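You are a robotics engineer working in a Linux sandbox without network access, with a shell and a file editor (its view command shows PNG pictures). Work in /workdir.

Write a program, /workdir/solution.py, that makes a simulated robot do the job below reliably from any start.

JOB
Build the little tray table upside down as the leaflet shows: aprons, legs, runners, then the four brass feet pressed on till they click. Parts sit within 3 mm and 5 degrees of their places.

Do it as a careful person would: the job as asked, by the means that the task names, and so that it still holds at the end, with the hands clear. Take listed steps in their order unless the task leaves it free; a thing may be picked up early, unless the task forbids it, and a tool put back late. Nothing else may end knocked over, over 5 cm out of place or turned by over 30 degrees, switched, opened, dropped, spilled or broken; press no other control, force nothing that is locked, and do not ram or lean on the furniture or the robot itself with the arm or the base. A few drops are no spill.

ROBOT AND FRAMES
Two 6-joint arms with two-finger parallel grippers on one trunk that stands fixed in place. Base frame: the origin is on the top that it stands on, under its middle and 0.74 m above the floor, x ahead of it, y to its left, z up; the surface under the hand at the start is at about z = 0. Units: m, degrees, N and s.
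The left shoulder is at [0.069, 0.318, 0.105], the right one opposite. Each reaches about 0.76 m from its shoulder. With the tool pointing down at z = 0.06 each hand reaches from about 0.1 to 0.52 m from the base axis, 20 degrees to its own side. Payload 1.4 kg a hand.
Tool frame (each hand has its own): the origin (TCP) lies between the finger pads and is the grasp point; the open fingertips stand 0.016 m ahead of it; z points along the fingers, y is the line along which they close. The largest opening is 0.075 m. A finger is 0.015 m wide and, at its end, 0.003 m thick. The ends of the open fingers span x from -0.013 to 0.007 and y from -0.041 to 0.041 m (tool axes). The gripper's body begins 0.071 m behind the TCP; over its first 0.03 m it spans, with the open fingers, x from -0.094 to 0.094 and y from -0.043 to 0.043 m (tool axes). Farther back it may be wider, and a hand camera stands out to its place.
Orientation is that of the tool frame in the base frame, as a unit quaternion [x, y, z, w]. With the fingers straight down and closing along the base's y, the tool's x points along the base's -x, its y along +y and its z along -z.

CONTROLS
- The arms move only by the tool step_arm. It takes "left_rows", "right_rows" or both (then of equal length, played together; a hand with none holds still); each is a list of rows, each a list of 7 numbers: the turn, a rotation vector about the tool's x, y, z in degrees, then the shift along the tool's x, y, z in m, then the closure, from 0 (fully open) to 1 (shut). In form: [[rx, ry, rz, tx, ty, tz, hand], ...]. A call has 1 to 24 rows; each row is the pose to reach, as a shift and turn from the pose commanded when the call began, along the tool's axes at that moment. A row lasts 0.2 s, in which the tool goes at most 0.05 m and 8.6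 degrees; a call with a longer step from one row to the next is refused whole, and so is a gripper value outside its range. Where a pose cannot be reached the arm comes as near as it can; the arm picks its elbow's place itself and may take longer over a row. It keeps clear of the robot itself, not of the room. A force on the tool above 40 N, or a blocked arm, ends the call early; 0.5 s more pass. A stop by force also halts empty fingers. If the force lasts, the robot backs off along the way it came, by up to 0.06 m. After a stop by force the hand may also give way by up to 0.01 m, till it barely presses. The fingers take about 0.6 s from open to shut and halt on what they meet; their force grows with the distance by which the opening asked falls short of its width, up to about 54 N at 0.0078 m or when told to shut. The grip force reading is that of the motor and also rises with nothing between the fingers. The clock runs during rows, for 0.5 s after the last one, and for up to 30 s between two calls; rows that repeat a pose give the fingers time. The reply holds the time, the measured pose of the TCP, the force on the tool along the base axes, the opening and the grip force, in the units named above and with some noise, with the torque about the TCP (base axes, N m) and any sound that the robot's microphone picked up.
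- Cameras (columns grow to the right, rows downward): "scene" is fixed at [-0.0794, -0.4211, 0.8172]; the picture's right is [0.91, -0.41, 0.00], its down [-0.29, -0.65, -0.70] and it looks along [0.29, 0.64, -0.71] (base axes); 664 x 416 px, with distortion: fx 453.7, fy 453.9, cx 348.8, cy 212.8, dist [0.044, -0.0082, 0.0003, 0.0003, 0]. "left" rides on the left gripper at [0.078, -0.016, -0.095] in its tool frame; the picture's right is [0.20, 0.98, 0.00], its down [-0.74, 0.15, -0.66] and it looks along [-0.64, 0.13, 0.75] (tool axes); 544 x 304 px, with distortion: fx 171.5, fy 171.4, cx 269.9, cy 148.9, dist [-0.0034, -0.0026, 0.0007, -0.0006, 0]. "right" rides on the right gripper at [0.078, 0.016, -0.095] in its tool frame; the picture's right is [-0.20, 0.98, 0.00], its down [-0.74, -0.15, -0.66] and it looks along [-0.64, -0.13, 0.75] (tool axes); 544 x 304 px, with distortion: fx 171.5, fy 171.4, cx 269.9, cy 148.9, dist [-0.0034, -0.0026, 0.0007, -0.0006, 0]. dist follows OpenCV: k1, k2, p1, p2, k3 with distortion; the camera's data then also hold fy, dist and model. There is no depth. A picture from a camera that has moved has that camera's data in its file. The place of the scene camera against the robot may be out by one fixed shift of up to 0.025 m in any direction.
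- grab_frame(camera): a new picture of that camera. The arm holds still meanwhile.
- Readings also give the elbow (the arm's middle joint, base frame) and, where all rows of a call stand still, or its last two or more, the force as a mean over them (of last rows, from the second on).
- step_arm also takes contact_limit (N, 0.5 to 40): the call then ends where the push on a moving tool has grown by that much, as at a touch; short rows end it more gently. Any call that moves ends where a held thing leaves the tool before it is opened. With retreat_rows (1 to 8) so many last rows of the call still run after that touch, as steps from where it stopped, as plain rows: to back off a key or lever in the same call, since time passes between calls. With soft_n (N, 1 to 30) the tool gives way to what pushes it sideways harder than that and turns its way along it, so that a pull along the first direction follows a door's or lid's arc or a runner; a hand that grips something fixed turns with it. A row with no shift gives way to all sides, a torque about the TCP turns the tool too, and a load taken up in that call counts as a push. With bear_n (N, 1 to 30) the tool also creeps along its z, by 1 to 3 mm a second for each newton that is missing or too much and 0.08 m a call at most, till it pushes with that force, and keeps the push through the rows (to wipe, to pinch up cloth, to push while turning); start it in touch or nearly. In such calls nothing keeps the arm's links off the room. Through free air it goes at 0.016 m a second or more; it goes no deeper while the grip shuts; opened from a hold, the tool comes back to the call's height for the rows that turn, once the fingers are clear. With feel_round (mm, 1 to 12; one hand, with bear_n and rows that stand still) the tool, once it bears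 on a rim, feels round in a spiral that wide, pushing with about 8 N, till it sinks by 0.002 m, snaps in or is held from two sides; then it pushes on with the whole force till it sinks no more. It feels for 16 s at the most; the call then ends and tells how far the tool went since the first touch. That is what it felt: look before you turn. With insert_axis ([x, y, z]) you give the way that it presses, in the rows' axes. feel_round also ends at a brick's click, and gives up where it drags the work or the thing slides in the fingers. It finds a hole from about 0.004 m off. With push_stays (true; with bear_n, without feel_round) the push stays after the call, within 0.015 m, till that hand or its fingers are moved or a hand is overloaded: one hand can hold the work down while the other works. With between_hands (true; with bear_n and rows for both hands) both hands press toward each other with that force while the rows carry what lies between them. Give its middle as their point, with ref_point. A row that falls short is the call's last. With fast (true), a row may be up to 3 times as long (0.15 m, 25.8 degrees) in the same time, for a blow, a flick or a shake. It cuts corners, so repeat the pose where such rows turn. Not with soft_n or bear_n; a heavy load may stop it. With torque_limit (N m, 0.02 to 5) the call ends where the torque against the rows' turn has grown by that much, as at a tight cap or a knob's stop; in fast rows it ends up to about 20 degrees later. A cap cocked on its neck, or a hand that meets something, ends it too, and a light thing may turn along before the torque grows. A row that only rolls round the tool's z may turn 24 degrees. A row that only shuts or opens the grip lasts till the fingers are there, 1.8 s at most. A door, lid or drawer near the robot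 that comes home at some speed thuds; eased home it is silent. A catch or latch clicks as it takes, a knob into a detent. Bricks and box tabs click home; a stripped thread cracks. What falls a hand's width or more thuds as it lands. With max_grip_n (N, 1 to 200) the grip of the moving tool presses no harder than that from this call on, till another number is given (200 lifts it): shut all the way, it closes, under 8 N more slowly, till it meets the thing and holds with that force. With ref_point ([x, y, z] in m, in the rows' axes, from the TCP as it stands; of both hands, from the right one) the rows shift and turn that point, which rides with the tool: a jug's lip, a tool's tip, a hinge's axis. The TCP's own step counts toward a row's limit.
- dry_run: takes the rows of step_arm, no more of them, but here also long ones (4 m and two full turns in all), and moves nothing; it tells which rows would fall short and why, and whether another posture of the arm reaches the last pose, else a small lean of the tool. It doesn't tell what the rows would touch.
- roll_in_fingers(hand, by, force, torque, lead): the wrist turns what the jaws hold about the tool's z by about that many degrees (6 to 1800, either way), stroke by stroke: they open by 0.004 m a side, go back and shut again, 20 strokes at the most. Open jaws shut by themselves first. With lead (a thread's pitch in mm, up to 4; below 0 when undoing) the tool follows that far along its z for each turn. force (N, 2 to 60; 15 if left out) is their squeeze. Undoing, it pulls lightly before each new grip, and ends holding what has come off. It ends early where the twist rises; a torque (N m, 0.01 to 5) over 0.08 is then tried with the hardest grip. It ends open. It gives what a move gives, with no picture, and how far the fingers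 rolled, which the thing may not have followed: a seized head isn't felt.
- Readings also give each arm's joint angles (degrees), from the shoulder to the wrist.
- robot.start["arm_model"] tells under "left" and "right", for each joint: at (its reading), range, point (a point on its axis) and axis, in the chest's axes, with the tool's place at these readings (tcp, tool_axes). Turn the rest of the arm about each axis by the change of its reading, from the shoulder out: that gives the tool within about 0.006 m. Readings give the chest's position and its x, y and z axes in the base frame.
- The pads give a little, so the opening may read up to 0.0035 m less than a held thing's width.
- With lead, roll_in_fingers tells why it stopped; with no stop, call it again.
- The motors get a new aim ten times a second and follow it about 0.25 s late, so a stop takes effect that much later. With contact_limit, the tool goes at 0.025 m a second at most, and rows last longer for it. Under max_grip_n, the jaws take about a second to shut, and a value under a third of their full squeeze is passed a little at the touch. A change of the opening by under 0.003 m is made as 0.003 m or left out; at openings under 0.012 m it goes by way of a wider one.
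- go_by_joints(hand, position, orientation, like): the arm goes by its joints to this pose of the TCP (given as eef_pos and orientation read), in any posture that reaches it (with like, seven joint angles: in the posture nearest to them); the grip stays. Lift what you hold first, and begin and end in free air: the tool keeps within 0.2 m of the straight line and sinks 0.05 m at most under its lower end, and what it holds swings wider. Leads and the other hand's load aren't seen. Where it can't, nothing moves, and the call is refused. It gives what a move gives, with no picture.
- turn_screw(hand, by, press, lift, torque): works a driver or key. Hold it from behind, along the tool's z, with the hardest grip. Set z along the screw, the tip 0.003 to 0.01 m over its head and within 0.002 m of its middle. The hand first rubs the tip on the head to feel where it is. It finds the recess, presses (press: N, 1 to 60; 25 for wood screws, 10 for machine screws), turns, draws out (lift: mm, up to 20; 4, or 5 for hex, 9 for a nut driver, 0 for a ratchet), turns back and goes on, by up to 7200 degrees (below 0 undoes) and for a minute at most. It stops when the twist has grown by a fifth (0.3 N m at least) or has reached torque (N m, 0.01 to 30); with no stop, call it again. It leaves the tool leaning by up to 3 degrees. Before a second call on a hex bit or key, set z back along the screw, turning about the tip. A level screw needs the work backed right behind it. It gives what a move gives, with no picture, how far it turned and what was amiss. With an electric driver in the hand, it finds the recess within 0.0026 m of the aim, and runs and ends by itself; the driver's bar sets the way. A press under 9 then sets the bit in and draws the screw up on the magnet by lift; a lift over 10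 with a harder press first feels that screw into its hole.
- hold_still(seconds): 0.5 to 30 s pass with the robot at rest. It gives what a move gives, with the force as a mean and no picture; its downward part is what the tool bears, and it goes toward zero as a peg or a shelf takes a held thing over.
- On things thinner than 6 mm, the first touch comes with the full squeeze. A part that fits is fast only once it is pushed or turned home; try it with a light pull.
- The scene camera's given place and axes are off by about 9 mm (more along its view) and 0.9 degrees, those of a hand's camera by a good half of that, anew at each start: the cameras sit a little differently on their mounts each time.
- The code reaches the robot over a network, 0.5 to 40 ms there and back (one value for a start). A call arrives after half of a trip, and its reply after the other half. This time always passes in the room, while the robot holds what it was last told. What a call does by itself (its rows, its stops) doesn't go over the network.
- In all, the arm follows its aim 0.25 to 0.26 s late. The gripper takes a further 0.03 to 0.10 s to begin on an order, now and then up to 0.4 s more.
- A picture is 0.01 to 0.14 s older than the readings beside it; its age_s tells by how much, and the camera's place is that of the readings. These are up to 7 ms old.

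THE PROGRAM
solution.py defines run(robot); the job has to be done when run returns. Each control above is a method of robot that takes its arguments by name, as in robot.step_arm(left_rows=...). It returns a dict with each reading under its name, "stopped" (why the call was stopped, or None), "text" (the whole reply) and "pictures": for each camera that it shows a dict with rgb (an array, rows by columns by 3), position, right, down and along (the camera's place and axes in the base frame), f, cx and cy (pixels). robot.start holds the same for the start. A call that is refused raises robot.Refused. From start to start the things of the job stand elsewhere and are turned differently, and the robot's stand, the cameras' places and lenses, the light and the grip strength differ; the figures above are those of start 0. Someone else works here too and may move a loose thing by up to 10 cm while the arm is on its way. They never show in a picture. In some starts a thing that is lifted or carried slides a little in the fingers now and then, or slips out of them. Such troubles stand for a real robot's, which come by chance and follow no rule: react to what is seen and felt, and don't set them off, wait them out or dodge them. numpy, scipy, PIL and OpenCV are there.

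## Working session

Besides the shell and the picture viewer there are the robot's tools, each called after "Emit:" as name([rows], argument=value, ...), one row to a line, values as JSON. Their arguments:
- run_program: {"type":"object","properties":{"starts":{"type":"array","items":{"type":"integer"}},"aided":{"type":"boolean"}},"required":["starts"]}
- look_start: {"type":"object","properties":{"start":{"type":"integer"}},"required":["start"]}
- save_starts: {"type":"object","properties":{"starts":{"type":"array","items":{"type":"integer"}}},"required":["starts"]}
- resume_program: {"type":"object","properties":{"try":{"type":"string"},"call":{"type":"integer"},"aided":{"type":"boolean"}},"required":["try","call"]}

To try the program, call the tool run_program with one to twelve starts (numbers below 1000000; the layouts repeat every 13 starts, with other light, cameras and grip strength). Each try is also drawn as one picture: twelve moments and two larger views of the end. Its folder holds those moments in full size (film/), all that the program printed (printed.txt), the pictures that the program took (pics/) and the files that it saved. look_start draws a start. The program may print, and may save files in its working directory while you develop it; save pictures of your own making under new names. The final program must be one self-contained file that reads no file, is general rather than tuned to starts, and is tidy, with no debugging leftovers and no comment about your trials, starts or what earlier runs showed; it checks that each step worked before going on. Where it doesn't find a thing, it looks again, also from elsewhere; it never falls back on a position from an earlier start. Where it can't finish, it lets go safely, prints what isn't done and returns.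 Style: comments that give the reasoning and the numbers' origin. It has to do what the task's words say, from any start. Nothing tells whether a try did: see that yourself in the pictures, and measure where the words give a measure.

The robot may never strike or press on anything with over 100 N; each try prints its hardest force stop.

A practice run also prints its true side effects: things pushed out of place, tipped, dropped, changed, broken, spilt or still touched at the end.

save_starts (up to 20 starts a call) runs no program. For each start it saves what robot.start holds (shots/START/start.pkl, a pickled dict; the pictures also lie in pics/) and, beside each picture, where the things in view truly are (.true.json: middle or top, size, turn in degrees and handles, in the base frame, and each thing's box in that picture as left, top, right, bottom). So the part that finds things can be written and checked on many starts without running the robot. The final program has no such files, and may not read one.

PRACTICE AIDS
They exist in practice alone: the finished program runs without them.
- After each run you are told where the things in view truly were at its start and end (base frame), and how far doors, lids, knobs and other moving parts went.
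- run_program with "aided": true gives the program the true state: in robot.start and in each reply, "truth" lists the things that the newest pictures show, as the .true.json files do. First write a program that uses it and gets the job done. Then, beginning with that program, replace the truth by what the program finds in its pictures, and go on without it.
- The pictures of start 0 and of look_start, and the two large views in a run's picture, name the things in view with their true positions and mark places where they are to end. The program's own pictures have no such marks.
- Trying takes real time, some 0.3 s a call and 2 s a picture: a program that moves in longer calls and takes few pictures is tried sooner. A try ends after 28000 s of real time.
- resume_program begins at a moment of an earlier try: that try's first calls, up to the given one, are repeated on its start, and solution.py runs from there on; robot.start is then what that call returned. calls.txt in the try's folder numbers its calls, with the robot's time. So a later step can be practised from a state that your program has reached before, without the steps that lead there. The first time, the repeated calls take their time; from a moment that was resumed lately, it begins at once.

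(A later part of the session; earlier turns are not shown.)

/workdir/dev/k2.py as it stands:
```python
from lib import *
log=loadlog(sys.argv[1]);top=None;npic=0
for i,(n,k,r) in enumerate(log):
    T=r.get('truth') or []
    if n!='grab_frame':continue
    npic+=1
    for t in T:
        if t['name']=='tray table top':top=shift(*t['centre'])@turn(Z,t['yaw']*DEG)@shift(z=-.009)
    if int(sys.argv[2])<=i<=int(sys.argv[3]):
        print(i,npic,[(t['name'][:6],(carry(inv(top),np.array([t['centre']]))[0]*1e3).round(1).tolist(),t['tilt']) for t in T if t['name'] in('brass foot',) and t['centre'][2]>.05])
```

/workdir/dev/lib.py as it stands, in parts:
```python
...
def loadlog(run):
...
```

```bash
cd /workdir/dev; dev=1; ./LL 015_start27 472 494 | head -40; python k2.py 015_start27 484 500 | cut -c1-200; grep -n "pic" ../runs/015_start27/log.txt | awk '{print $3}' | tail -1; ./L 015_start27 393 402; ./L 015_start27 577 770 | cut -c1-140
```

```text
 472  864.3 found foot [163.03 389.86  -0.84] 0.62 0.45 11.22 True
 472  864.3 found foot [348.66 557.07   4.03] 0.68 0.37 6.68 False
 472  864.3 found foot [449.62 423.63  -5.23] 0.39 0.26 5.23 True
 472  864.3 stock cpu 18 [('to', 'N'), ('ru', 'T'), ('ru', 'T'), ('lo', 'T'), ('lo', 'T'), ('sh', 'T'), ('sh', 'T'), ('fo', 'T'), ('le', 'T'), ('le', 
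 472  864.3 MOVE foot left  [349.28 556.97   5.63] [ 82. -66. 119.] True 2.51 [  3.93  -9.48  44.88   1.96   1.96 -19.3 ]
      pic 174 left w30.0
        fit foot  44 q0.89 s0.9   [-0.  -0.  -0.   1.6 -1.1 -0.1]
 475  877.5 check foot 44 0.89 True 0.58 480.0
      pic 175 left w30.0
        fit top  95 q0.59 s1.3   [ 0.  -0.  -0.  -0.   1.  -0.2]
        fit foot  44 q0.81 s0.5   [-0.  -0.   0.   0.1  0.3 -0.4]
 478  883.4 check foot 44 0.81 True 0.53 739.0
      pic 176 left w30.0
        fit top  73 q0.78 s1.4   [-0.   0.  -0.1 -0.5  0.4  0.4]
        fit foot  44 q0.78 s0.8   [ 0.  -0.1  0.  -0.1  0.3  0.3]
 480  887.7 at part [-2.4   1.03  2.75]
      pic 177 left w30.0
        fit top  73 q0.73 s1.0   [-0.   0.  -0.  -0.2  0.3  0.2]
        fit foot  44 q0.72 s1.0   [ 0.  -0.1 -0.   0.2 -0.1  0.2]
 482  891.3 at part [-2.53  0.64  1.62]
      pic 178 left w16.2
        fit top  74 q0.71 s0.3   [ 0.  -0.  -0.   0.   0.1 -0. ]
      pic 179 left w16.2
        fit top  82 q0.83 s1.1   [-0.   0.  -0.1 -0.5  0.2  0.3]
 486  894.6 slide 0.6 0.62 [0. 1. 0. 0. 0. 0.]
        fit foot held 17 q0.85 s0.5   [-0.   0.  -0.   0.1 -0.2 -0. ]
 486  894.6 MOVE foot left held [351.17 555.83  40.71] [ 82.  66. 119.] True 0.67 [  3.71  -9.07  44.5    3.53   3.57 -20.53]
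      pic 180 left w16.2
        fit top  93 q0.70 s1.8   [ 0.  -0.1  0.1  1.1  0.1 -0.2]
 488  898.9 slide 0.66 0.67 [0. 1. 0. 0. 0. 0.]
        fit leg  40 q0.31 s0.6  BAD [-0.3 -0.3 -0.1 -0.   0.2 -0.1]
 488  898.9 peg [-0.3652  0.3869]
      pic 181 left w16.2
        fit top  95 q0.67 s1.4   [-0.  -0.   0.1  0.7 -0.4  0.1]
 490  903.0 slide 0.69 0.69 [0. 0. 0. 0. 0. 0.]
        fit leg  30 q0.26 s0.8  BAD [-0.1  0.3 -0.1  0.6  0.2  0. ]
 490  903.0 peg [-0.3686  0.3894]
 490  903.0 seen 0 [ 0.06  0.14  0.04 -0.43  0.14 11.89]
 491  906.6 lowered [-0.84 -0.4  -0.02  0.15 -0.38  9.1 ]
      pic 182 left w16.2
484 178 [('brass ', [81.9, -64.1, 126.0], 0)]
486 179 [('brass ', [81.9, -64.1, 126.0], 0)]
488 180 [('brass ', [-79.6, -65.2, 160.0], 180), ('brass ', [81.9, -64.1, 126.0], 0)]
490 181 [('brass ', [-80.4, -67.3, 137.0], 180), ('brass ', [81.9, -64.1, 126.0], 0)]
492 182 [('brass ', [-81.4, -67.4, 135.0], 179), ('brass ', [81.9, -64.1, 126.0], 0)]
494 183 [('brass ', [-81.4, -67.4, 137.0], 180), ('brass ', [81.9, -64.1, 126.0], 0)]
496 184 [('brass ', [-80.4, -67.3, 135.0], 179), ('brass ', [81.9, -64.1, 126.0], 0)]
498 185 [('brass ', [-80.4, -67.3, 137.0], 180), ('brass ', [81.9, -64.1, 126.0], 0)]
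500 186 [('brass ', [-81.4, -67.4, 135.0], 179), ('brass ', [81.9, -64.1, 126.0], 0)]
519
 394  723.1 check foot 44 0.78 True 0.48 674.0
 396  727.2 at part [0.15 0.19 1.12]
 400  730.4 MOVE foot left held [299.03 607.34  35.76] [ 82.  66. 119.] True 0.66 [ -4.08  -4.09 -90.04  -0.09  -1.21 -20.09]
 401  734.9  !! step_arm thud stopped in row 19 (left hand): the held thing left the tool; the commanded pose is now the measured one
 401  734.9 SETBACK the left arm stopped short (stopped in row 19 (left hand): the held thing left the tool; the commanded pose is now the measured on
 577 1059.3  !! step_arm thud stopped in row 16 (left hand): the held thing left the tool; the commanded pose is now the measured one
 577 1059.3 stock cpu 7 [('to', 'N'), ('ru', 'T'), ('ru', 'T'), ('lo', 'T'), ('lo', 'T'), ('sh', 'T'), ('sh', 'T'), ('fo', 'T'), ('le', 'T')
 577 1059.3 SETBACK the left arm stopped short (stopped in row 16 (left hand): the held thing left the tool; the commanded pose is now the m
 618 1114.9 found basket [ 306. -452.    0.] 1.0 0.62 300.11 True
 618 1114.9 found leaflet [512.43 131.37   1.59] 0.63 0.58 217.0 True
 648 1189.4 found foot [162.83 389.64  -0.05] 0.7 0.43 11.06 False
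 648 1189.4 found foot [449.36 424.73   0.22] 0.55 0.23 5.49 False
 648 1189.4 found foot [367.98 289.64   0.48] 0.48 0.29 7.0 False
 648 1189.4 stock cpu 19 [('to', 'N'), ('ru', 'T'), ('ru', 'T'), ('lo', 'T'), ('lo', 'T'), ('sh', 'T'), ('sh', 'T'), ('fo', 'T'), ('le', 'T'
 648 1189.4 MOVE foot left  [449.58 424.79  -0.06] [ 82.  66. 119.] True 3.59 [ -3.93  -3.93 -89.94  -0.    -1.39 -18.96]
 651 1202.7 check foot 44 0.6 True 0.47 523.0
 654 1208.6 check foot 44 0.02 False 0.0 673.0
 654 1208.6 SETBACK a foot isn't where it was
 695 1266.6 found basket [ 306. -452.    0.] 1.0 0.66 289.97 True
 695 1266.6 found leaflet [512.12 129.04   2.18] 0.6 0.55 191.49 True
 726 1345.6 found foot [162.46 389.98  -0.37] 0.7 0.38 13.68 True
 726 1345.6 found foot [367.87 289.15   1.02] 0.68 0.3 11.98 True
 726 1345.6 found foot [460.63 481.04   0.15] 0.68 0.37 10.04 False
 726 1345.6 stock cpu 19 [('to', 'N'), ('ru', 'T'), ('ru', 'T'), ('lo', 'T'), ('lo', 'T'), ('sh', 'T'), ('sh', 'T'), ('fo', 'T'), ('le', 'T'
 726 1345.6 MOVE foot left  [460.41 481.03  -0.31] [ 82.  66. 119.] True 3.11 [  0.    -5.     0.     1.39   0.   -18.96]
 729 1358.9 check foot 43 0.76 True 0.47 528.0
 732 1364.8 check foot 44 0.72 True 0.53 667.0
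 734 1368.9 at part [0.5552 0.0067 0.4368]
 738 1371.7 MOVE foot left held [461.53 480.82  36.06] [ 82.  66. 119.] True 1.16 [  0.    -5.03   0.24   0.85   0.08 -19.4 ]
 740 1375.0 peg [0.476  0.2382]
 742 1379.2 peg [0.4752 0.2379]
 742 1379.2 seen 0 [ 0.01  0.1  -0.07 -0.13 -0.37 12.49]
 743 1382.7 lowered [0.21 0.04 0.41 0.1  0.51 4.03]
 744 1385.2 lowered [-0.07 -0.82  0.03  0.35 -0.39  1.02]
 745 1385.2 down [-0.1  -0.75  0.09  0.33 -0.13  1.27] 1.4
 746 1387.0 press 10 [-0.0299 -0.4853  0.2204  0.5264  0.46    0.6805] [2.5, -1.4, 12.7] False
 747 1388.6  !! step_arm snap None
 747 1388.6 press 14 [ 0.0762 -0.3484 -0.0001  0.3195 -0.1927 -0.6311] [-0.3, -0.4, 13.7] True
 750 1391.7 MOVE foot left  [367.85 289.15   1.06] [ 82. -66. 119.] True 3.17 [  2.62  -9.77  29.92   2.41   1.39 -19.3 ]
 754 1398.5 check foot 44 0.77 True 0.53 524.0
 757 1404.5 check foot 44 0.6 True 0.58 717.0
 759 1408.9 at part [2.38 2.08 9.21]
 759 1408.9 SETBACK something is in the fingers' way at a foot
```

```bash
cd /workdir/dev; ./LL 015_start30 84 94 | grep -v found; ./LL 015_start31 110 120| grep -v found; ./LL 015_start33 84 94| grep -v found; cat > w5.py <<'EOF'
from lib import *
run=sys.argv[1];log=loadlog(run);a,b=int(sys.argv[2]),int(sys.argv[3]);name=sys.argv[4] if len(sys.argv)>4 else ''
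for i in range(a,b+1):
    n,k,r=log[i]
    s='left' if 'left_rows' in k else 'right'
    if n=='step_arm':print(i,s,len(k[s+'_rows']),r['clock'],r[s+'_eef_pos'],'w',r[s+'_width'],r[s+'_finger_force'],r[s+'_ft_force'],r['heard'] if 'heard' in r else '',(r['stopped'] or '')[:50])
    if n=='grab_frame':print(i,'pic',[(t['centre'],t['yaw'],t.get('tilt')) for t in r.get('truth') or [] if name and name in t['name']])
EOF
python w5.py 015_start30 90 100 apron | cut -c1-250;  python w5.py 015_start31 116 126 apron| cut -c1-250; python w5.py 015_start33 90 100 apron| cut -c1-250
```

```text
  86  184.5 check long apron 127 0.54 True 0.82 1800.0
      pic 32 right w16.3
        fit top  19 q0.86 s0.8   [ 0.1  0.   0.  -0.4  0.6  0.3]
        fit long apron  81 q0.56 s1.6   [-0.  -0.  -0.1 -0.6  1.1  1.3]
  89  190.4 check long apron 81 0.56 True 0.78 1246.0
      pic 33 right w16.3
        fit long apron  103 q0.58 s0.8   [ 0.  -0.   0.1  0.1 -0.  -0.1]
  91  194.5 at part [-0.78  0.01 -0.49]
      pic 34 right w7.0
  94  197.4  !! step_arm None stopped in row 5 (right hand): the held thing left the tool; the commanded pose is now the measured one
  94  197.4 SETBACK the right arm stopped short (stopped in row 5 (right hand): the held thing left the tool; the commanded pose is now the measured o
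 110  224.1 check long apron 220 0.61 True 0.71 3518.0
      pic 41 right w16.4
        fit top  122 q0.82 s0.8   [-0.   0.  -0.1 -0.3 -0.5 -0.2]
        fit long apron  116 q0.57 s2.3   [-0.   0.1 -0.   0.8  0.5  0.4]
 113  230.3 check long apron 116 0.57 True 0.62 2086.0
      pic 42 right w16.4
        fit top  85 q0.82 s0.7   [-0.   0.  -0.1 -0.2 -0.6 -0.1]
        fit long apron  110 q0.61 s2.1   [-0.   0.1  0.1  0.7  0.1  0.2]
 115  234.5 at part [-1.76  0.15  0.33]
      pic 43 right w16.4
        fit top  87 q0.81 s1.4   [-0.   0.  -0.1 -0.3 -0.8 -0.2]
        fit long apron  102 q0.59 s0.6   [ 0.  -0.   0.   0.1 -0.1 -0. ]
 117  238.1 at part [ 0.6648  0.3843 -0.5777]
      pic 44 right w7.4
        fit top  108 q0.84 s0.6   [-0.   0.  -0.  -0.1 -0.3 -0.1]
 120  241.0  !! step_arm None stopped in row 5 (right hand): the held thing left the tool; the commanded pose is now the measured one
 120  241.0 SETBACK the right arm stopped short (stopped in row 5 (right hand): the held thing left the tool; the commanded pose is now the measured o
  86  189.2 check long apron 196 0.64 True 0.81 2670.0
      pic 32 right w16.3
        fit top  23 q0.81 s0.6   [ 0.   0.   0.1  0.   0.6 -0. ]
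        fit long apron  145 q0.37 s1.9   [ 0.   0.  -0.1 -0.8  0.5  0. ]
  89  195.5 check long apron 145 0.37 True 0.75 2022.0
      pic 33 right w16.3
        fit top  25 q0.84 s0.2   [-0.  -0.  -0.   0.  -0.1  0. ]
        fit long apron  113 q0.48 s0.6   [-0.   0.  -0.   0.2 -0.1  0.1]
  91  199.8 at part [ 0.3113  0.3056 -0.0873]
      pic 34 right w7.2
        fit top  25 q0.85 s0.4   [ 0.  -0.   0.   0.1  0.1  0.1]
  94  202.8  !! step_arm None stopped in row 6 (right hand): the held thing left the tool; the commanded pose is now the measured one
  94  202.8 SETBACK the right arm stopped short (stopped in row 6 (right hand): the held thing left the tool; the commanded pose is now the measured o
90 right 17 194.5 [0.3593, -0.4209, 0.0345] w 0.0163 0.1 [-0.4, 0.0, -0.4]  
91 pic [([0.36, -0.465, 0.021], -90.0, 0), ([0.27, -0.465, 0.021], -90.0, 0), ([0.405, -0.465, 0.021], -90.0, 0), ([0.456, -0.373, 0.016], 90.0, 0), ([0.31, -0.465, 0.008], -90.0, 0)]
92 right 1 195.8 [0.3593, -0.421, 0.0345] w 0.007 57.9 [0.5, 1.0, -0.2]  
93 pic [([0.36, -0.465, 0.021], -90.0, 0), ([0.27, -0.465, 0.021], -90.0, 0), ([0.405, -0.465, 0.021], -90.0, 0), ([0.456, -0.373, 0.016], 90.0, 0), ([0.31, -0.465, 0.008], -90.0, 0)]
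94 right 5 197.4 [0.3594, -0.4198, 0.0679] w 0.0 40.8 [1.9, -2.5, -1.3]  stopped in row 5 (right hand): the held thing left
95 right 7 199.3 [0.3599, -0.4202, 0.116] w 0.0 40.3 [-0.9, 0.7, -1.2]  
97 right 11 202.8 [0.0613, -0.5799, 0.2507] w 0.0 40.4 [0.4, 1.0, -2.4]  
98 left 1 203.5 [0.0594, 0.5797, 0.252] w 0.0033 0.0 [0.3, 0.3, -0.2]  
99 left 9 205.8 [0.0986, 0.4743, 0.1846] w 0.0033 0.1 [-1.0, -0.1, -1.2]  
100 pic [([0.36, -0.464, 0.021], -90.0, 0), ([0.27, -0.465, 0.021], -90.0, 0), ([0.405, -0.465, 0.021], -90.0, 0), ([0.456, -0.373, 0.016], 90.0, 0), ([0.31, -0.465, 0.008], -90.0, 0)]
116 right 14 238.1 [0.3602, -0.208, 0.0342] w 0.0164 0.1 [0.6, 0.6, -0.3]  
117 pic [([0.36, -0.165, 0.021], -90.0, 0), ([0.27, -0.165, 0.021], -90.0, 0), ([0.229, 0.13, 0.027], -90.0, 0), ([0.315, -0.165, 0.021], -90.0, 0), ([0.31, -0.165, 0.008], -90.0, 0)]
118 right 1 239.2 [0.36, -0.208, 0.0342] w 0.0074 55.4 [0.3, -0.1, 0.3]  
119 pic [([0.36, -0.165, 0.021], -90.0, 0), ([0.27, -0.165, 0.021], -90.0, 0), ([0.229, 0.13, 0.027], -90.0, 0), ([0.315, -0.165, 0.021], -90.0, 0), ([0.31, -0.165, 0.008], -90.0, 0)]
120 right 5 241.0 [0.3588, -0.2082, 0.0724] w 0.0 39.2 [-0.2, 1.2, -0.3]  stopped in row 5 (right hand): the held thing left
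121 right 7 242.9 [0.3583, -0.2085, 0.1203] w 0.0 38.7 [-0.5, 0.2, 0.1]  
123 right 20 248.3 [0.1397, -0.5746, 0.2312] w 0.0 38.9 [0.2, 2.9, -3.0]  
124 right 4 249.6 [0.0622, -0.5812, 0.2503] w 0.0 39.3 [1.1, 1.2, -0.8]  
125 left 1 250.4 [0.059, 0.5803, 0.2529] w 0.004 0.0 [-0.3, -0.8, -0.6]  
126 left 7 252.3 [0.0368, 0.4805, 0.1896] w 0.004 0.0 [-0.4, 0.1, 0.4]  
90 right 17 199.8 [0.4051, -0.2074, 0.0328] w 0.0163 0.0 [1.6, 1.7, -0.3]  
91 pic [([0.36, -0.165, 0.021], -90.0, 0), ([0.452, -0.008, 0.016], -80.0, 0), ([0.405, -0.165, 0.021], -90.0, 0), ([0.315, -0.165, 0.021], -90.0, 0), ([0.31, -0.165, 0.008], -90.0, 0)]
92 right 1 200.9 [0.4049, -0.2076, 0.0328] w 0.0072 59.2 [-0.3, 0.2, 0.3]  
93 pic [([0.36, -0.165, 0.021], -90.0, 0), ([0.452, -0.008, 0.016], -80.0, 0), ([0.405, -0.165, 0.021], -90.0, 0), ([0.315, -0.165, 0.021], -90.0, 0), ([0.31, -0.165, 0.008], -90.0, 0)]
94 right 6 202.8 [0.4054, -0.2079, 0.0703] w 0.0 41.7 [0.4, 1.5, -1.8]  stopped in row 6 (right hand): the held thing left
95 right 7 204.8 [0.4056, -0.2082, 0.1189] w 0.0 41.1 [-0.2, 0.5, 0.0]  
97 right 20 210.1 [0.1362, -0.5835, 0.2336] w 0.0 41.5 [0.4, -0.2, -1.0]  
98 right 4 211.5 [0.0598, -0.5797, 0.2538] w 0.0 41.6 [0.3, -1.6, 2.1]  
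99 left 1 212.2 [0.0589, 0.5795, 0.2524] w 0.0042 0.0 [-0.2, 0.0, 0.5]  
100 left 10 214.8 [0.1185, 0.4752, 0.1842] w 0.0042 0.0 [0.4, 1.5, 1.8]  
```

```bash
cd /workdir && ls -la . src dev runs | head -120 && wc -l src/*
```

```text
.:
total 132
drwxr-xr-x  8 agent agent  4096 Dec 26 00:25 .
drwxr-xr-x 22 root  root   4096 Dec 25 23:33 ..
drwxr-xr-x  2 agent agent  4096 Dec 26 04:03 dev
drwxr-xr-x  2 agent agent  4096 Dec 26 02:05 pics
drwxr-xr-x 54 agent agent  4096 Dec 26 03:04 runs
drwxr-xr-x 15 agent agent  4096 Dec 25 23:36 shots
-rw-r--r--  1 agent agent 99501 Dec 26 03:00 solution.py
drwxr-xr-x  2 agent agent  4096 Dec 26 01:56 src
drwxr-xr-x  3 agent agent  4096 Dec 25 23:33 start0

dev:
total 1652
drwxr-xr-x 2 agent agent   4096 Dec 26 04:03 .
drwxr-xr-x 8 agent agent   4096 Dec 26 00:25 ..
-rwxr-xr-x 1 agent agent    195 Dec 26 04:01 L
-rwxr-xr-x 1 agent agent    131 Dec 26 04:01 LL
-rw-r--r-- 1 agent agent   3188 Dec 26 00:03 base.py
-rwxr-xr-x 1 agent agent    158 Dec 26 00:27 build.sh
-rw-r--r-- 1 agent agent    781 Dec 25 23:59 c1.py
-rw-r--r-- 1 agent agent   2017 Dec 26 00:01 c2.py
-rw-r--r-- 1 agent agent   1074 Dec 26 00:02 c3.py
-rw-r--r-- 1 agent agent    658 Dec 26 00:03 c4.py
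-rw-r--r-- 1 agent agent 670115 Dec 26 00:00 cal.pkl
-rw-r--r-- 1 agent agent    544 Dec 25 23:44 crop.py
-rw-r--r-- 1 agent agent    903 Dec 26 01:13 div.py
-rw-r--r-- 1 agent agent   1262 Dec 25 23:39 e1.py
-rw-r--r-- 1 agent agent   2182 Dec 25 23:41 e2.py
-rw-r--r-- 1 agent agent   2097 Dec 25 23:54 e3.py
-rw-r--r-- 1 agent agent   2204 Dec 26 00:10 e4.py
-rw-r--r-- 1 agent agent    483 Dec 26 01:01 ed.py
-rw-r--r-- 1 agent agent    592 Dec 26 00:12 f1.py
-rw-r--r-- 1 agent agent   1391 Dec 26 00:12 f2.py
-rw-r--r-- 1 agent agent   1457 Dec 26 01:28 fake.py
-rw-r--r-- 1 agent agent   1144 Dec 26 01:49 k1.py
-rw-r--r-- 1 agent agent    506 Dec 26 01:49 k2.py
-rw-r--r-- 1 agent agent   1492 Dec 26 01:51 k3.py
-rw-r--r-- 1 agent agent    971 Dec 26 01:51 k4.py
-rw-r--r-- 1 agent agent    795 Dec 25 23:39 kin0.py
-rw-r--r-- 1 agent agent    582 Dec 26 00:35 l1.py
-rw-r--r-- 1 agent agent    324 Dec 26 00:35 l2.py
-rw-r--r-- 1 agent agent   1094 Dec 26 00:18 legfits.pkl
-rw-r--r-- 1 agent agent   4464 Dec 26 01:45 lib.py
-rw-r--r-- 1 agent agent   3618 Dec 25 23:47 m1.py
-rw-r--r-- 1 agent agent   3352 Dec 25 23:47 m2.py
-rw-r--r-- 1 agent agent   1974 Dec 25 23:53 m3.py
-rw-r--r-- 1 agent agent   2471 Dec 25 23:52 m4.py
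-rw-r--r-- 1 agent agent    909 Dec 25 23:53 m5.py
-rw-r--r-- 1 agent agent    724 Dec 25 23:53 m6.py
-rw-r--r-- 1 agent agent    851 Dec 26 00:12 m7.py
-rw-r--r-- 1 agent agent 695578 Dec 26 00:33 meas.pkl
-rw-r--r-- 1 agent agent    585 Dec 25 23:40 mont.py
-rw-r--r-- 1 agent agent    319 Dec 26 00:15 n1.py
-rw-r--r-- 1 agent agent   1496 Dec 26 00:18 n2.py
-rw-r--r-- 1 agent agent   1261 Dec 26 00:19 n3.py
-rw-r--r-- 1 agent agent   3024 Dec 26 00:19 n4.py
-rw-r--r-- 1 agent agent    560 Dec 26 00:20 n5.py
-rw-r--r-- 1 agent agent    841 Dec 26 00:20 n6.py
-rw-r--r-- 1 agent agent   2491 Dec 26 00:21 n7.py
-rw-r--r-- 1 agent agent   1375 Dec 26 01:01 p1.py
-rw-r--r-- 1 agent agent    884 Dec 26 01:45 r1.py
-rw-r--r-- 1 agent agent   1037 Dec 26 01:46 r2.py
-rw-r--r-- 1 agent agent   2661 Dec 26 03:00 rec.py
-rw-r--r-- 1 agent agent   1599 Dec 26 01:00 s1.py
-rw-r--r-- 1 agent agent   1200 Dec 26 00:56 show.py
-rw-r--r-- 1 agent agent    429 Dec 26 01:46 t.py
-rw-r--r-- 1 agent agent   1296 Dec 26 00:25 t1.py
-rw-r--r-- 1 agent agent    552 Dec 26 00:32 t2.py
-rw-r--r-- 1 agent agent   1606 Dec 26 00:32 t3.py
-rw-r--r-- 1 agent agent   3181 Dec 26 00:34 t4.py
-rw-r--r-- 1 agent agent   8300 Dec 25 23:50 v1.py
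-rw-r--r-- 1 agent agent   1041 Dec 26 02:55 w1.py
-rw-r--r-- 1 agent agent    825 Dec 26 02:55 w2.py
-rw-r--r-- 1 agent agent   2069 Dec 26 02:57 w3.py
-rw-r--r-- 1 agent agent    822 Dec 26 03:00 w4.py
-rw-r--r-- 1 agent agent    550 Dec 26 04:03 w5.py
-rw-r--r-- 1 agent agent   1176 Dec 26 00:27 x1.py
-rw-r--r-- 1 agent agent   2744 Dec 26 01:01 x2.py
-rw-r--r-- 1 agent agent    833 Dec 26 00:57 x3.py
-rw-r--r-- 1 agent agent    565 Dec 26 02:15 x4.py
-rw-r--r-- 1 agent agent   1679 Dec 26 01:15 y1.py
-rw-r--r-- 1 agent agent    728 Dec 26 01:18 y2.py
-rw-r--r-- 1 agent agent    815 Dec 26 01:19 y3.py
-rw-r--r-- 1 agent agent    957 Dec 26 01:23 y4.py
-rw-r--r-- 1 agent agent   1255 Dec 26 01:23 y5.py
-rw-r--r-- 1 agent agent    766 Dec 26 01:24 y6.py
-rw-r--r-- 1 agent agent   2040 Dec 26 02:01 z1.py
-rw-r--r-- 1 agent agent   1731 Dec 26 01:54 z2.py
-rw-r--r-- 1 agent agent   1537 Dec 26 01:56 z3.py
-rw-r--r-- 1 agent agent   1418 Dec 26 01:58 z4.py
-rw-r--r-- 1 agent agent   1816 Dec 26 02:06 z5.py

runs:
total 216
drwxr-xr-x 54 agent agent 4096 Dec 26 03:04 .
drwxr-xr-x  8 agent agent 4096 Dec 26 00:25 ..
drwxr-xr-x  3 agent agent 4096 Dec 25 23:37 002_start2
drwxr-xr-x  4 agent agent 4096 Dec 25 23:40 003_start0
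drwxr-xr-x  4 agent agent 4096 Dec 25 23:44 004_start2
drwxr-xr-x  4 agent agent 4096 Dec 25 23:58 005_start1
drwxr-xr-x  4 agent agent 4096 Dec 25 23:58 005_start10
drwxr-xr-x  4 agent agent 4096 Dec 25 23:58 005_start4
drwxr-xr-x  4 agent agent 4096 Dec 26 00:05 006_start1
drwxr-xr-x  4 agent agent 4096 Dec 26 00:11 007_start1
drwxr-xr-x  4 agent agent 4096 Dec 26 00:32 008_start13
drwxr-xr-x  4 agent agent 4096 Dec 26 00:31 008_start14
drwxr-xr-x  4 agent agent 4096 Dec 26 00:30 008_start15
drwxr-xr-x  4 agent agent 4096 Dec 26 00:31 008_start16
drwxr-xr-x  4 agent agent 4096 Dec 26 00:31 008_start17
drwxr-xr-x  4 agent agent 4096 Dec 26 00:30 008_start18
drwxr-xr-x  4 agent agent 4096 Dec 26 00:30 008_start19
drwxr-xr-x  4 agent agent 4096 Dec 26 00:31 008_start20
drwxr-xr-x  4 agent agent 4096 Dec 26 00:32 008_start21
drwxr-xr-x  4 agent agent 4096 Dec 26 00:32 008_start22
drwxr-xr-x  4 agent agent 4096 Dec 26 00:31 008_start24
drwxr-xr-x  4 agent agent 4096 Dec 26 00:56 009_start13
drwxr-xr-x  4 agent agent 4096 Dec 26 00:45 009_start14
drwxr-xr-x  4 agent agent 4096 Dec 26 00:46 009_start15
drwxr-xr-x  4 agent agent 4096 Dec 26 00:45 009_start22
  187 src/a_geometry.py
  209 src/b_shapes.py
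  238 src/c_vision.py
  227 src/d_filter.py
  265 src/e_motion.py
  217 src/f_finding.py
   67 src/g_plan.py
  518 src/h_work.py
 1928 total
```

```bash
cd /workdir && cat src/a_geometry.py src/b_shapes.py
```

```text
"""Build the little tray table upside down: aprons, legs, runners, feet.

The joint readings are off by up to 2 cm while the parts fit to 0.6 mm, so everything is measured
with the hand cameras.  Outline models of the parts are fitted to the pictures, and one Kalman
filter keeps the poses of the parts together with the errors of both arms.  A part is picked by
sight, measured in the fingers, lined up over its place by sight and eased in with a small wiggle.

Units: m, rad.  Poses are 4 x 4 matrices; small changes of a pose are twists (turn, shift).
"""
import contextlib
import copy
import functools
import itertools

import cv2
import numpy as np
from scipy.spatial.transform import Rotation

DEG, MM = np.pi / 180, 1e-3
X, Y, Z = 0, 1, 2
UP = np.array([0.0, 0.0, 1.0])


# ------------------------------------------------------------------------------------ geometry

def turn(axis, angle):
    """The pose(s) turned by angle about a coordinate axis."""
    angle = np.asarray(angle, float)
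    T = np.zeros(angle.shape + (4, 4)) + np.eye(4)
    i, j = (axis + 1) % 3, (axis + 2) % 3
    T[..., i, i] = T[..., j, j] = np.cos(angle)
    T[..., j, i] = np.sin(angle)
    T[..., i, j] = -np.sin(angle)
    return T


def shift(x=0.0, y=0.0, z=0.0):
    """The pose(s) shifted along the coordinate axes."""
    T = np.zeros(np.broadcast(x, y, z).shape + (4, 4)) + np.eye(4)
    T[..., 0, 3], T[..., 1, 3], T[..., 2, 3] = x, y, z
    return T


def inv(T):
    U = T.copy()
    U[..., :3, :3] = np.swapaxes(T[..., :3, :3], -1, -2)
    U[..., :3, 3:] = -U[..., :3, :3] @ T[..., :3, 3:]
    return U


def carry(T, points):
    """Points (n x 3) of a frame, as seen from outside when the frame has the pose(s) T."""
    return points @ np.swapaxes(T[..., :3, :3], -1, -2) + T[..., None, :3, 3]


def delta(twist_):
    T = shift(*twist_[3:])
    T[:3, :3] = cv2.Rodrigues(np.array(twist_[:3], float))[0]
    return T


def twist(T):
    return np.r_[cv2.Rodrigues(np.array(T[:3, :3]))[0].ravel(), T[:3, 3]]


def adjoint(T):
    """Takes a twist in the frame T to the same twist in the outer frame."""
    A = np.zeros((6, 6))
    A[:3, :3] = A[3:, 3:] = T[:3, :3]
    A[3:, :3] = np.cross(T[:3, 3], T[:3, :3].T).T
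    return A


def spread(degrees, millimetres):
    """The covariance of a twist with these standard deviations (one or three of each)."""
    return np.diag(np.r_[np.multiply(degrees, [DEG] * 3), np.multiply(millimetres, [MM] * 3)] ** 2)


def norm(v):
    return np.linalg.norm(v, axis=-1)


def unit(v):
    return v / (norm(v)[..., None] + 1e-12)


def ramp(value, low, high):
    return np.clip((value - low) / (high - low), 0, 1)


def grid(*axes):
    """All combinations of the given values, one to a row."""
    return np.stack(np.meshgrid(*axes, indexing="ij"), -1).reshape(-1, len(axes)).astype(float)


class Boxes:
    """Boxes in space, each a pose and its three half sizes."""

    def __init__(self, boxes):
        self.boxes = boxes
        self.into = inv(np.array([pose for pose, _ in boxes]).reshape(-1, 4, 4))
        self.half = np.array([half for _, half in boxes]).reshape(-1, 1, 3)

    def distance(self, points):
        """From each box (first axis) to each point; below zero inside it."""
        d = np.abs(carry(self.into, points.reshape(-1, 3))) - self.half
        x, y, z = np.moveaxis(d, -1, 0)
        outside = np.sqrt(np.maximum(x, 0) ** 2 + np.maximum(y, 0) ** 2 + np.maximum(z, 0) ** 2)
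        return (outside + np.minimum(np.maximum(np.maximum(x, y), z), 0)).reshape(len(d), *points.shape[:-1])

    def near(self, balls, reach):
        """Those of the boxes that may come within reach of these balls (centre and radius)."""
        points = balls.reshape(-1, 4)[:, :3]
        cells = np.unique(np.rint(points / 0.04).astype(np.int16).copy().view("i2,i2,i2")).view(np.int16)
        close = self.distance(cells.reshape(-1, 3) * 0.04).min(1) < reach + 0.035 + balls[..., 3].max()
        return Boxes([box for box, keep in zip(self.boxes, close) if keep])

    def hide(self, eye, points, grow):
        """Which points have a box, grown on all sides, between them and the eye."""
        start = carry(self.into, eye[None])
        way = carry(self.into, points) - start + 1e-12
        a, b = (-self.half - grow - start) / way, (self.half + grow - start) / way
        enter, leave = np.minimum(a, b).max(-1), np.maximum(a, b).min(-1)
        return ((enter < leave) & (enter < 1) & (leave > 0)).any(0)


# ---------------------------------------------------------------------------------- kinematics
# The six joints are counted alike for both arms: swing, shoulder, elbow, wrist pitch, wrist roll
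# and spin.  Link lengths and ranges are those of robot.start["arm_model"].

SIDES = {"left": 1, "right": -1}
UPPER_ARM, FOREARM, WRIST = 0.264, (0.245, 0.06), 0.074
FINGERS_DOWN = turn(Y, np.pi)
FLANGE_TO_TOOL = FINGERS_DOWN @ shift(0.044, 0, 0.1663)
LINKS = [np.eye(4), shift(0.02), shift(z=UPPER_ARM) @ turn(Y, -np.pi / 2),
         shift(FOREARM[0], 0, FOREARM[1]) @ turn(Y, -np.pi / 2), shift(z=-WRIST), np.eye(4)]
JOINT_AXES = [Z, Y, Y, Y, X, Z]
# The ranges, cut down to where the arm is neither stretched nor folded nor pointing backward.
LOWEST = np.array([-115, -55, 37, -86, -70, -116]) * DEG
HIGHEST = np.array([115, 85, 165, 86, 70, 116]) * DEG


def arm_base(side):
    return shift(0.06, 0.3 * SIDES[side], 0.105)


def chain(base, q):
    """The frames of the six joints and of the tool for joint angles q (... x 6)."""
    frames, T = [], base
    for k in range(6):
        T = T @ LINKS[k] @ turn(JOINT_AXES[k], q[..., k])
        frames.append(T)
    return frames + [T @ FLANGE_TO_TOOL]


def solve(base, tool):
    """The joint angles for tool pose(s), elbow up.  Out of reach they are out of range."""
    flange = inv(base) @ tool @ inv(FLANGE_TO_TOOL)
    x, y, z = np.moveaxis(flange[..., :3, 3], -1, 0)
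    swing = np.arctan2(y, x)
    R = turn(Z, -swing) @ flange
    pitch = np.arctan2(R[..., 0, 2], R[..., 2, 2])
    roll = np.arcsin(np.clip(-R[..., 1, 2], -1, 1))
    spin = np.arctan2(R[..., 1, 0], R[..., 1, 1])
    out, up = np.hypot(x, y) - 0.02 + WRIST * np.sin(pitch), z + WRIST * np.cos(pitch)
    d, a, b = np.hypot(out, up), UPPER_ARM, np.hypot(*FOREARM)
    shoulder = np.arctan2(out, up) - np.arccos(np.clip((d * d + a * a - b * b) / (2 * a * d), -1, 1))
    elbow = np.arccos(np.clip((d * d - a * a - b * b) / (2 * a * b), -1, 1)) + np.arctan2(FOREARM[1], FOREARM[0])
    return np.stack([swing, shoulder, elbow, pitch + np.pi - shoulder - elbow, roll, spin], -1)


def joint_twists(frames):
    """The twist (in the base frame, 6 x 6, a column each) that one radian of each joint gives."""
    axes = np.array([T[:3, axis] for T, axis in zip(frames, JOINT_AXES)])
    points = np.array([T[:3, 3] for T in frames[:6]])
    return np.vstack([axes.T, np.cross(points, axes).T])


def weight_torques(frames):
    """What the arm's weight does to each joint (N m); the masses are rough, only the form counts."""
    twists, torques = joint_twists(frames), np.zeros(6)
    for link, kg, point in ((1, 1.3, (0, 0, 0.13)), (2, 1.4, (0.16, 0, 0.04)), (5, 1.0, (0, 0, -0.046))):
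        x, y, _ = carry(frames[link], np.array([point]))[0]
        torques[:link + 1] -= 9.81 * kg * (twists[0] * y - twists[1] * x + twists[5])[:link + 1]
    return torques


# -------------------------------------------------------------------------------------- shapes
# All sizes were measured from close pictures of the parts.  A part's origin is the middle of its
# underside, x runs along it (for a leg, along its slot) and z is up as it will sit in the table.

DARK_WOOD, LIGHT_WOOD, BRASS, BAMBOO, PAPER, SHADE = range(6)
# How log(red, green, blue) changes on stepping over an edge, out of each of these.
STEP_OFF = np.array([(-0.5, 0.9, 0), (0, -1, 1), (0, -1, 1), (0, -1, 1), (0.5, 0, -1), (0.6, 0.4, 0)])
ANY_CHANGE = (0, 0, 0)


class Shape:
    """A thing's edges as sample points (for fitting) and its bulk as boxes (for hiding and hitting)."""

    def __init__(self, name, tint, step=3 * MM):
        self.name, self.tint, self.colour, self.step = name, tint, STEP_OFF[tint], step
        self.boxes, self.cores = [], []      # cores lie inside it and hide its own far edges
        self.sharp = np.zeros((0, 5, 3))     # point, direction, the two faces' normals, colour rule
        self.smooth = np.zeros((0, 2))       # radius and height on a round shaft along z

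    def box(self, half_x, half_y, low, high):
        self.boxes.append((shift(z=(low + high) / 2), (half_x, half_y, (high - low) / 2)))

    def edge(self, a, b, face, other_face, colour=None):
        """A straight edge between two faces.  With a colour rule of its own it is a hollow's rim."""
        a, b = np.array(a, float), np.array(b, float)
        count = max(1, int(norm(b - a) / self.step))
        rule = ANY_CHANGE if colour is None else colour
        rows = [[a + (b - a) * (k + 0.5) / count, unit(b - a), face, other_face, rule] for k in range(count)]
        self.sharp = np.concatenate([self.sharp, rows])

    def loop(self, corners, height, face, hollow=False):
        """The level edges round a polygon that is listed counterclockwise."""
        corners = [np.array([x, y, height]) for x, y in corners]
        for a, b in zip(corners, corners[1:] + corners[:1]):
            wall = np.cross(unit(b - a), UP)
            self.edge(a, b, face * UP, wall, STEP_OFF[SHADE] if hollow else None)

    def ring(self, radius, height, face, x=0.0, count=16, hollow=False):
        # The sides of a polygon drawn round the circle touch it at their middles.
        angles = np.arange(count) * 2 * np.pi / count
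        radius /= np.cos(np.pi / count)
        self.loop(list(zip(x + radius * np.cos(angles), radius * np.sin(angles))), height, face, hollow)

    def posts(self, half_x, half_y, low, high):
        for sx, sy in grid((1, -1), (1, -1)):
            self.edge((sx * half_x, sy * half_y, low), (sx * half_x, sy * half_y, high), (sx, 0, 0), (0, sy, 0))

    def edges(self, eye):
        """Points, directions, outward normals, colour rules and trust of the edges that face the eye."""
        point, along, face, other, rule = np.moveaxis(self.sharp, 1, 0)
        sight = unit(eye - point)
        a, b = (sight * face).sum(1), (sight * other).sum(1)
        rim = rule.any(1)
        front, back = np.maximum(a, b), np.minimum(a, b)
        # A face seen almost edge-on is too thin for its inner edge to be told from the outer one,
        # and it mirrors the bench, so that the outer one is doubtful too.
        seen = np.where(rim, a > 0.15, (front > 0) & ((back <= 0) | (back > 0.1)))
        trust = np.where(~rim & (front < 0.12), 0.2, 1)[seen]
        outward = np.where(rim[:, None], other, face + other)
        rule = np.where((~rim & (back <= 0))[:, None], self.colour, rule)
        found = [np.stack([point, along, outward, rule], 1)[seen]]
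        radius, height = self.smooth.T
        off_axis = np.hypot(eye[X], eye[Y])
        if len(radius) and off_axis > 3 * radius.max():
            for side in (1, -1):
                angle = np.arctan2(eye[Y], eye[X]) + side * np.arccos(radius / off_axis)
                out = np.c_[np.cos(angle), np.sin(angle), 0 * angle]
                found.append(np.stack([out * radius[:, None] + UP * height[:, None],
                                       0 * out + UP, out, 0 * out + self.colour], 1))
        found = np.concatenate(found)
        return *np.moveaxis(found, 1, 0), np.r_[trust, np.ones(len(found) - len(trust))]


def rectangle(half_x, half_y, x=0.0, y=0.0):
    return [(x + half_x, y - half_y), (x + half_x, y + half_y), (x - half_x, y + half_y), (x - half_x, y - half_y)]


TOP_HEIGHT, GROOVE_DEPTH = 0.018, 0.007
APRON_HEIGHT, LEG_SHOULDER, LEG_HEIGHT, RUNNER_HEIGHT, FOOT_HEIGHT = 0.032, 0.096, 0.117, 0.012, 0.013
LEG_X, LEG_Y, SHORT_APRON_X = 0.082, 0.066, 0.108       # the places in the top's frame


def top_shape():
    shape = Shape("top", DARK_WOOD)
    shape.box(0.13, 0.095, 0, TOP_HEIGHT)
    half = [(0.13, -0.08), (0.13, 0.08), (0.115, 0.095), (-0.115, 0.095)]
    outline = half + [(-x, -y) for x, y in half]
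    shape.loop(outline, TOP_HEIGHT, 1)
    groove, pocket = 0.0046, 0.0117
    near, far = LEG_X - pocket, LEG_X + pocket
    half = [(near, -groove), (near, -pocket), (far, -pocket), (far, -groove), (0.1006, -groove)]
    half += [(x, -y) for x, y in half[::-1]]
    for side in (1, -1):
        shape.loop([(s * x, s * y + side * LEG_Y) for s in (1, -1) for x, y in half], TOP_HEIGHT, 1, hollow=True)
        shape.loop(rectangle(groove, 0.0586, x=side * SHORT_APRON_X), TOP_HEIGHT, 1, hollow=True)
    return shape


def apron_shape(name, half_length, scallop):
    """A board whose upper edge has three scallops of that length between two flat ends."""
    shape, half = Shape(name, LIGHT_WOOD, 2.5 * MM), 0.004
    shape.box(half_length, half, 0, APRON_HEIGHT)
    shape.loop(rectangle(half_length, half), 0, -1)
    shape.posts(half_length, half, 0, APRON_HEIGHT)
    x = np.arange(0.5, 15.1) / 10
    profile = np.c_[x * scallop, 0.028 - np.where(x < 0.5, 0.006, 0.004) * np.abs(np.cos(np.pi * x))]
    profile = np.r_[profile, [(1.5 * scallop + 0.002, APRON_HEIGHT), (half_length, APRON_HEIGHT)]]
    for end in (1, -1):
        for (xa, za), (xb, zb) in zip(profile, profile[1:]):
            for side in (1, -1):
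                shape.edge((end * xa, side * half, za), (end * xb, side * half, zb),
                           unit(np.array([end * (za - zb), 0, xb - xa])), (0, side, 0))
        for x, face in ((half_length, (end, 0, 0)), (profile[-2, 0], (-0.9 * end, 0, 0.45))):
            shape.edge((end * x, -half, APRON_HEIGHT), (end * x, half, APRON_HEIGHT), UP, face)
        shape.cores.append((shift(end * (half_length + profile[-2, 0]) / 2, 0, 0.016),
                            ((half_length - profile[-2, 0]) / 2 - MM, half - MM / 2, 0.015)))
    return shape


def leg_shape():
    shape, half, slot, block = Shape("leg", DARK_WOOD, 2.5 * MM), 0.011, 0.0046, 0.043
    shape.box(half, half, 0, block)
    shape.box(0.009, 0.009, block, LEG_SHOULDER)
    shape.box(0.005, 0.005, LEG_SHOULDER, LEG_HEIGHT)
    shape.cores = [(shift(z=z) @ turn(Z, angle), (r, r, h)) for angle in np.array([0, 30, 60]) * DEG
                   for z, r, h in ((0.069, 0.006, 0.026), (0.105, 0.003, 0.0105))]
    shape.posts(half, half, 0, block)
    shape.loop(rectangle(half, half), block, 1)
    for side in (1, -1):
        shape.edge((-half, side * half, 0), (half, side * half, 0), -UP, (0, side, 0))
        for end in (1, -1):
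            x, y = end * half, side * slot
            shape.edge((x, y, 0), (x, side * half, 0), -UP, (end, 0, 0))
            shape.edge((x, y, 0), (x, y, 0.032), (end, 0, 0), (0, -side, 0))
    shape.ring(0.009, LEG_SHOULDER, 1)
    shape.ring(0.0042, LEG_HEIGHT - 0.0006, 1, count=10)        # the middle of the peg's chamfer
    shape.smooth = np.array([(0.009, z * MM) for z in (50, 53, 56, 59, 69, 72, 75, 78, 88, 91, 93)]
                            + [(0.0048, z * MM) for z in range(99, 115, 2)])
    return shape


def runner_shape():
    shape = Shape("runner", LIGHT_WOOD)
    shape.box(0.088, 0.012, 0, RUNNER_HEIGHT)
    shape.posts(0.088, 0.012, 0, RUNNER_HEIGHT)
    for height, face in ((0, -1), (RUNNER_HEIGHT, 1)):
        shape.loop(rectangle(0.088, 0.012), height, face)
        for end in (1, -1):
            shape.ring(0.0058, height, face, x=end * LEG_Y, count=20, hollow=True)
    return shape


def foot_shape():
    shape = Shape("foot", BRASS)
    shape.box(0.009, 0.009, 0, FOOT_HEIGHT)
    shape.ring(0.009, 0, -1, count=24)
    shape.ring(0.0086, FOOT_HEIGHT - 0.0004, 1, count=24)       # the middle of the rounded edge
    shape.smooth = np.array([(0.009, z * MM) for z in (1.5, 3.5, 5.5, 7.5, 9.5)])
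    return shape


def leaflet_shape():
    """A tent of card whose faces lean by 20 degrees.  The origin is 3 cm behind the foot of its front."""
    shape = Shape("leaflet", PAPER, 10 * MM)
    shape.box(0.21, 0.03, 0, MM)
    front = shift(y=-0.03) @ turn(X, -20 * DEG)
    shape.boxes += [(front @ shift(0, 0.04, 0.141), (0.21, 0.04, 0.141)), (shift(y=0.12), (0.21, 0.1, 0.14))]
    corners = carry(front, np.array([(-0.21, 0, 0.282), (-0.21, 0, 0), (0.21, 0, 0), (0.21, 0, 0.282)]))
    for a, b in zip(corners, corners[1:]):
        shape.edge(a, b, -front[:3, Y], front[:3, Y] + 0.01 * np.cross(front[:3, Y], unit(b - a)))
    return shape


def basket_shape():
    """The basket with its heap of cloth, which is only in the way."""
    shape = Shape("basket", BAMBOO)
    shape.box(0.125, 0.125, 0, 0.035)
    shape.box(0.09, 0.09, 0, 0.07)
    return shape


def fingers_shape(width):
    """The outline of the open fingers as the hand's own camera sees it, in the tool frame."""
    shape = Shape("fingers", SHADE)
    outer = [(5.8, 3.05, 14.8), (5.9, 7.7, -11.6), (5.8, 21.3, -43.9)]
    inner = [(2.0, 0.1, 16.1), (-5.6, 0.2, 16.0), (-18.4, 0.1, 1.5), (-55.9, 2.7, -39.5)]
    for side, (line, out) in itertools.product((1, -1), ((outer, 1), (inner, -1))):
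        line = (np.array(line) * MM + (0, width / 2, 0)) * (1, side, 1)
        for a, b in zip(line, line[1:]):
            shape.edge(a, b, (1, 0, 0), (0, side * out, 0), STEP_OFF[SHADE])
    return shape


def gripper_hulls(width):
    """Convex pieces that together cover the gripper in its camera's picture."""
    tip = [(6, 0, 16), (6, 3, 16), (-6, 0, 16), (-6, 3, 16)]
    knee = [(6, 0, -12), (6, 8, -12), (-31, 0, -12)]
    root = [(6, 0, -48), (6, 24, -48), (6, 24, -69), (6, 0, -69), (-83, 2, -69)]
    hulls = [grid((-0.09, 0.007), (-0.05, 0.05), (-0.0605, -0.11))]
    for side, piece in itertools.product((1, -1), (tip + knee, knee + root)):
        hulls.append((np.array(piece) * MM + (0, width / 2, 0)) * (1, side, 1))
    return hulls


TOP, LEG, RUNNER, FOOT = top_shape(), leg_shape(), runner_shape(), foot_shape()
LEAFLET, BASKET = leaflet_shape(), basket_shape()
LONG_APRON, SHORT_APRON = apron_shape("long apron", 0.1, 0.0427), apron_shape("short apron", 0.058, 0.028)
```

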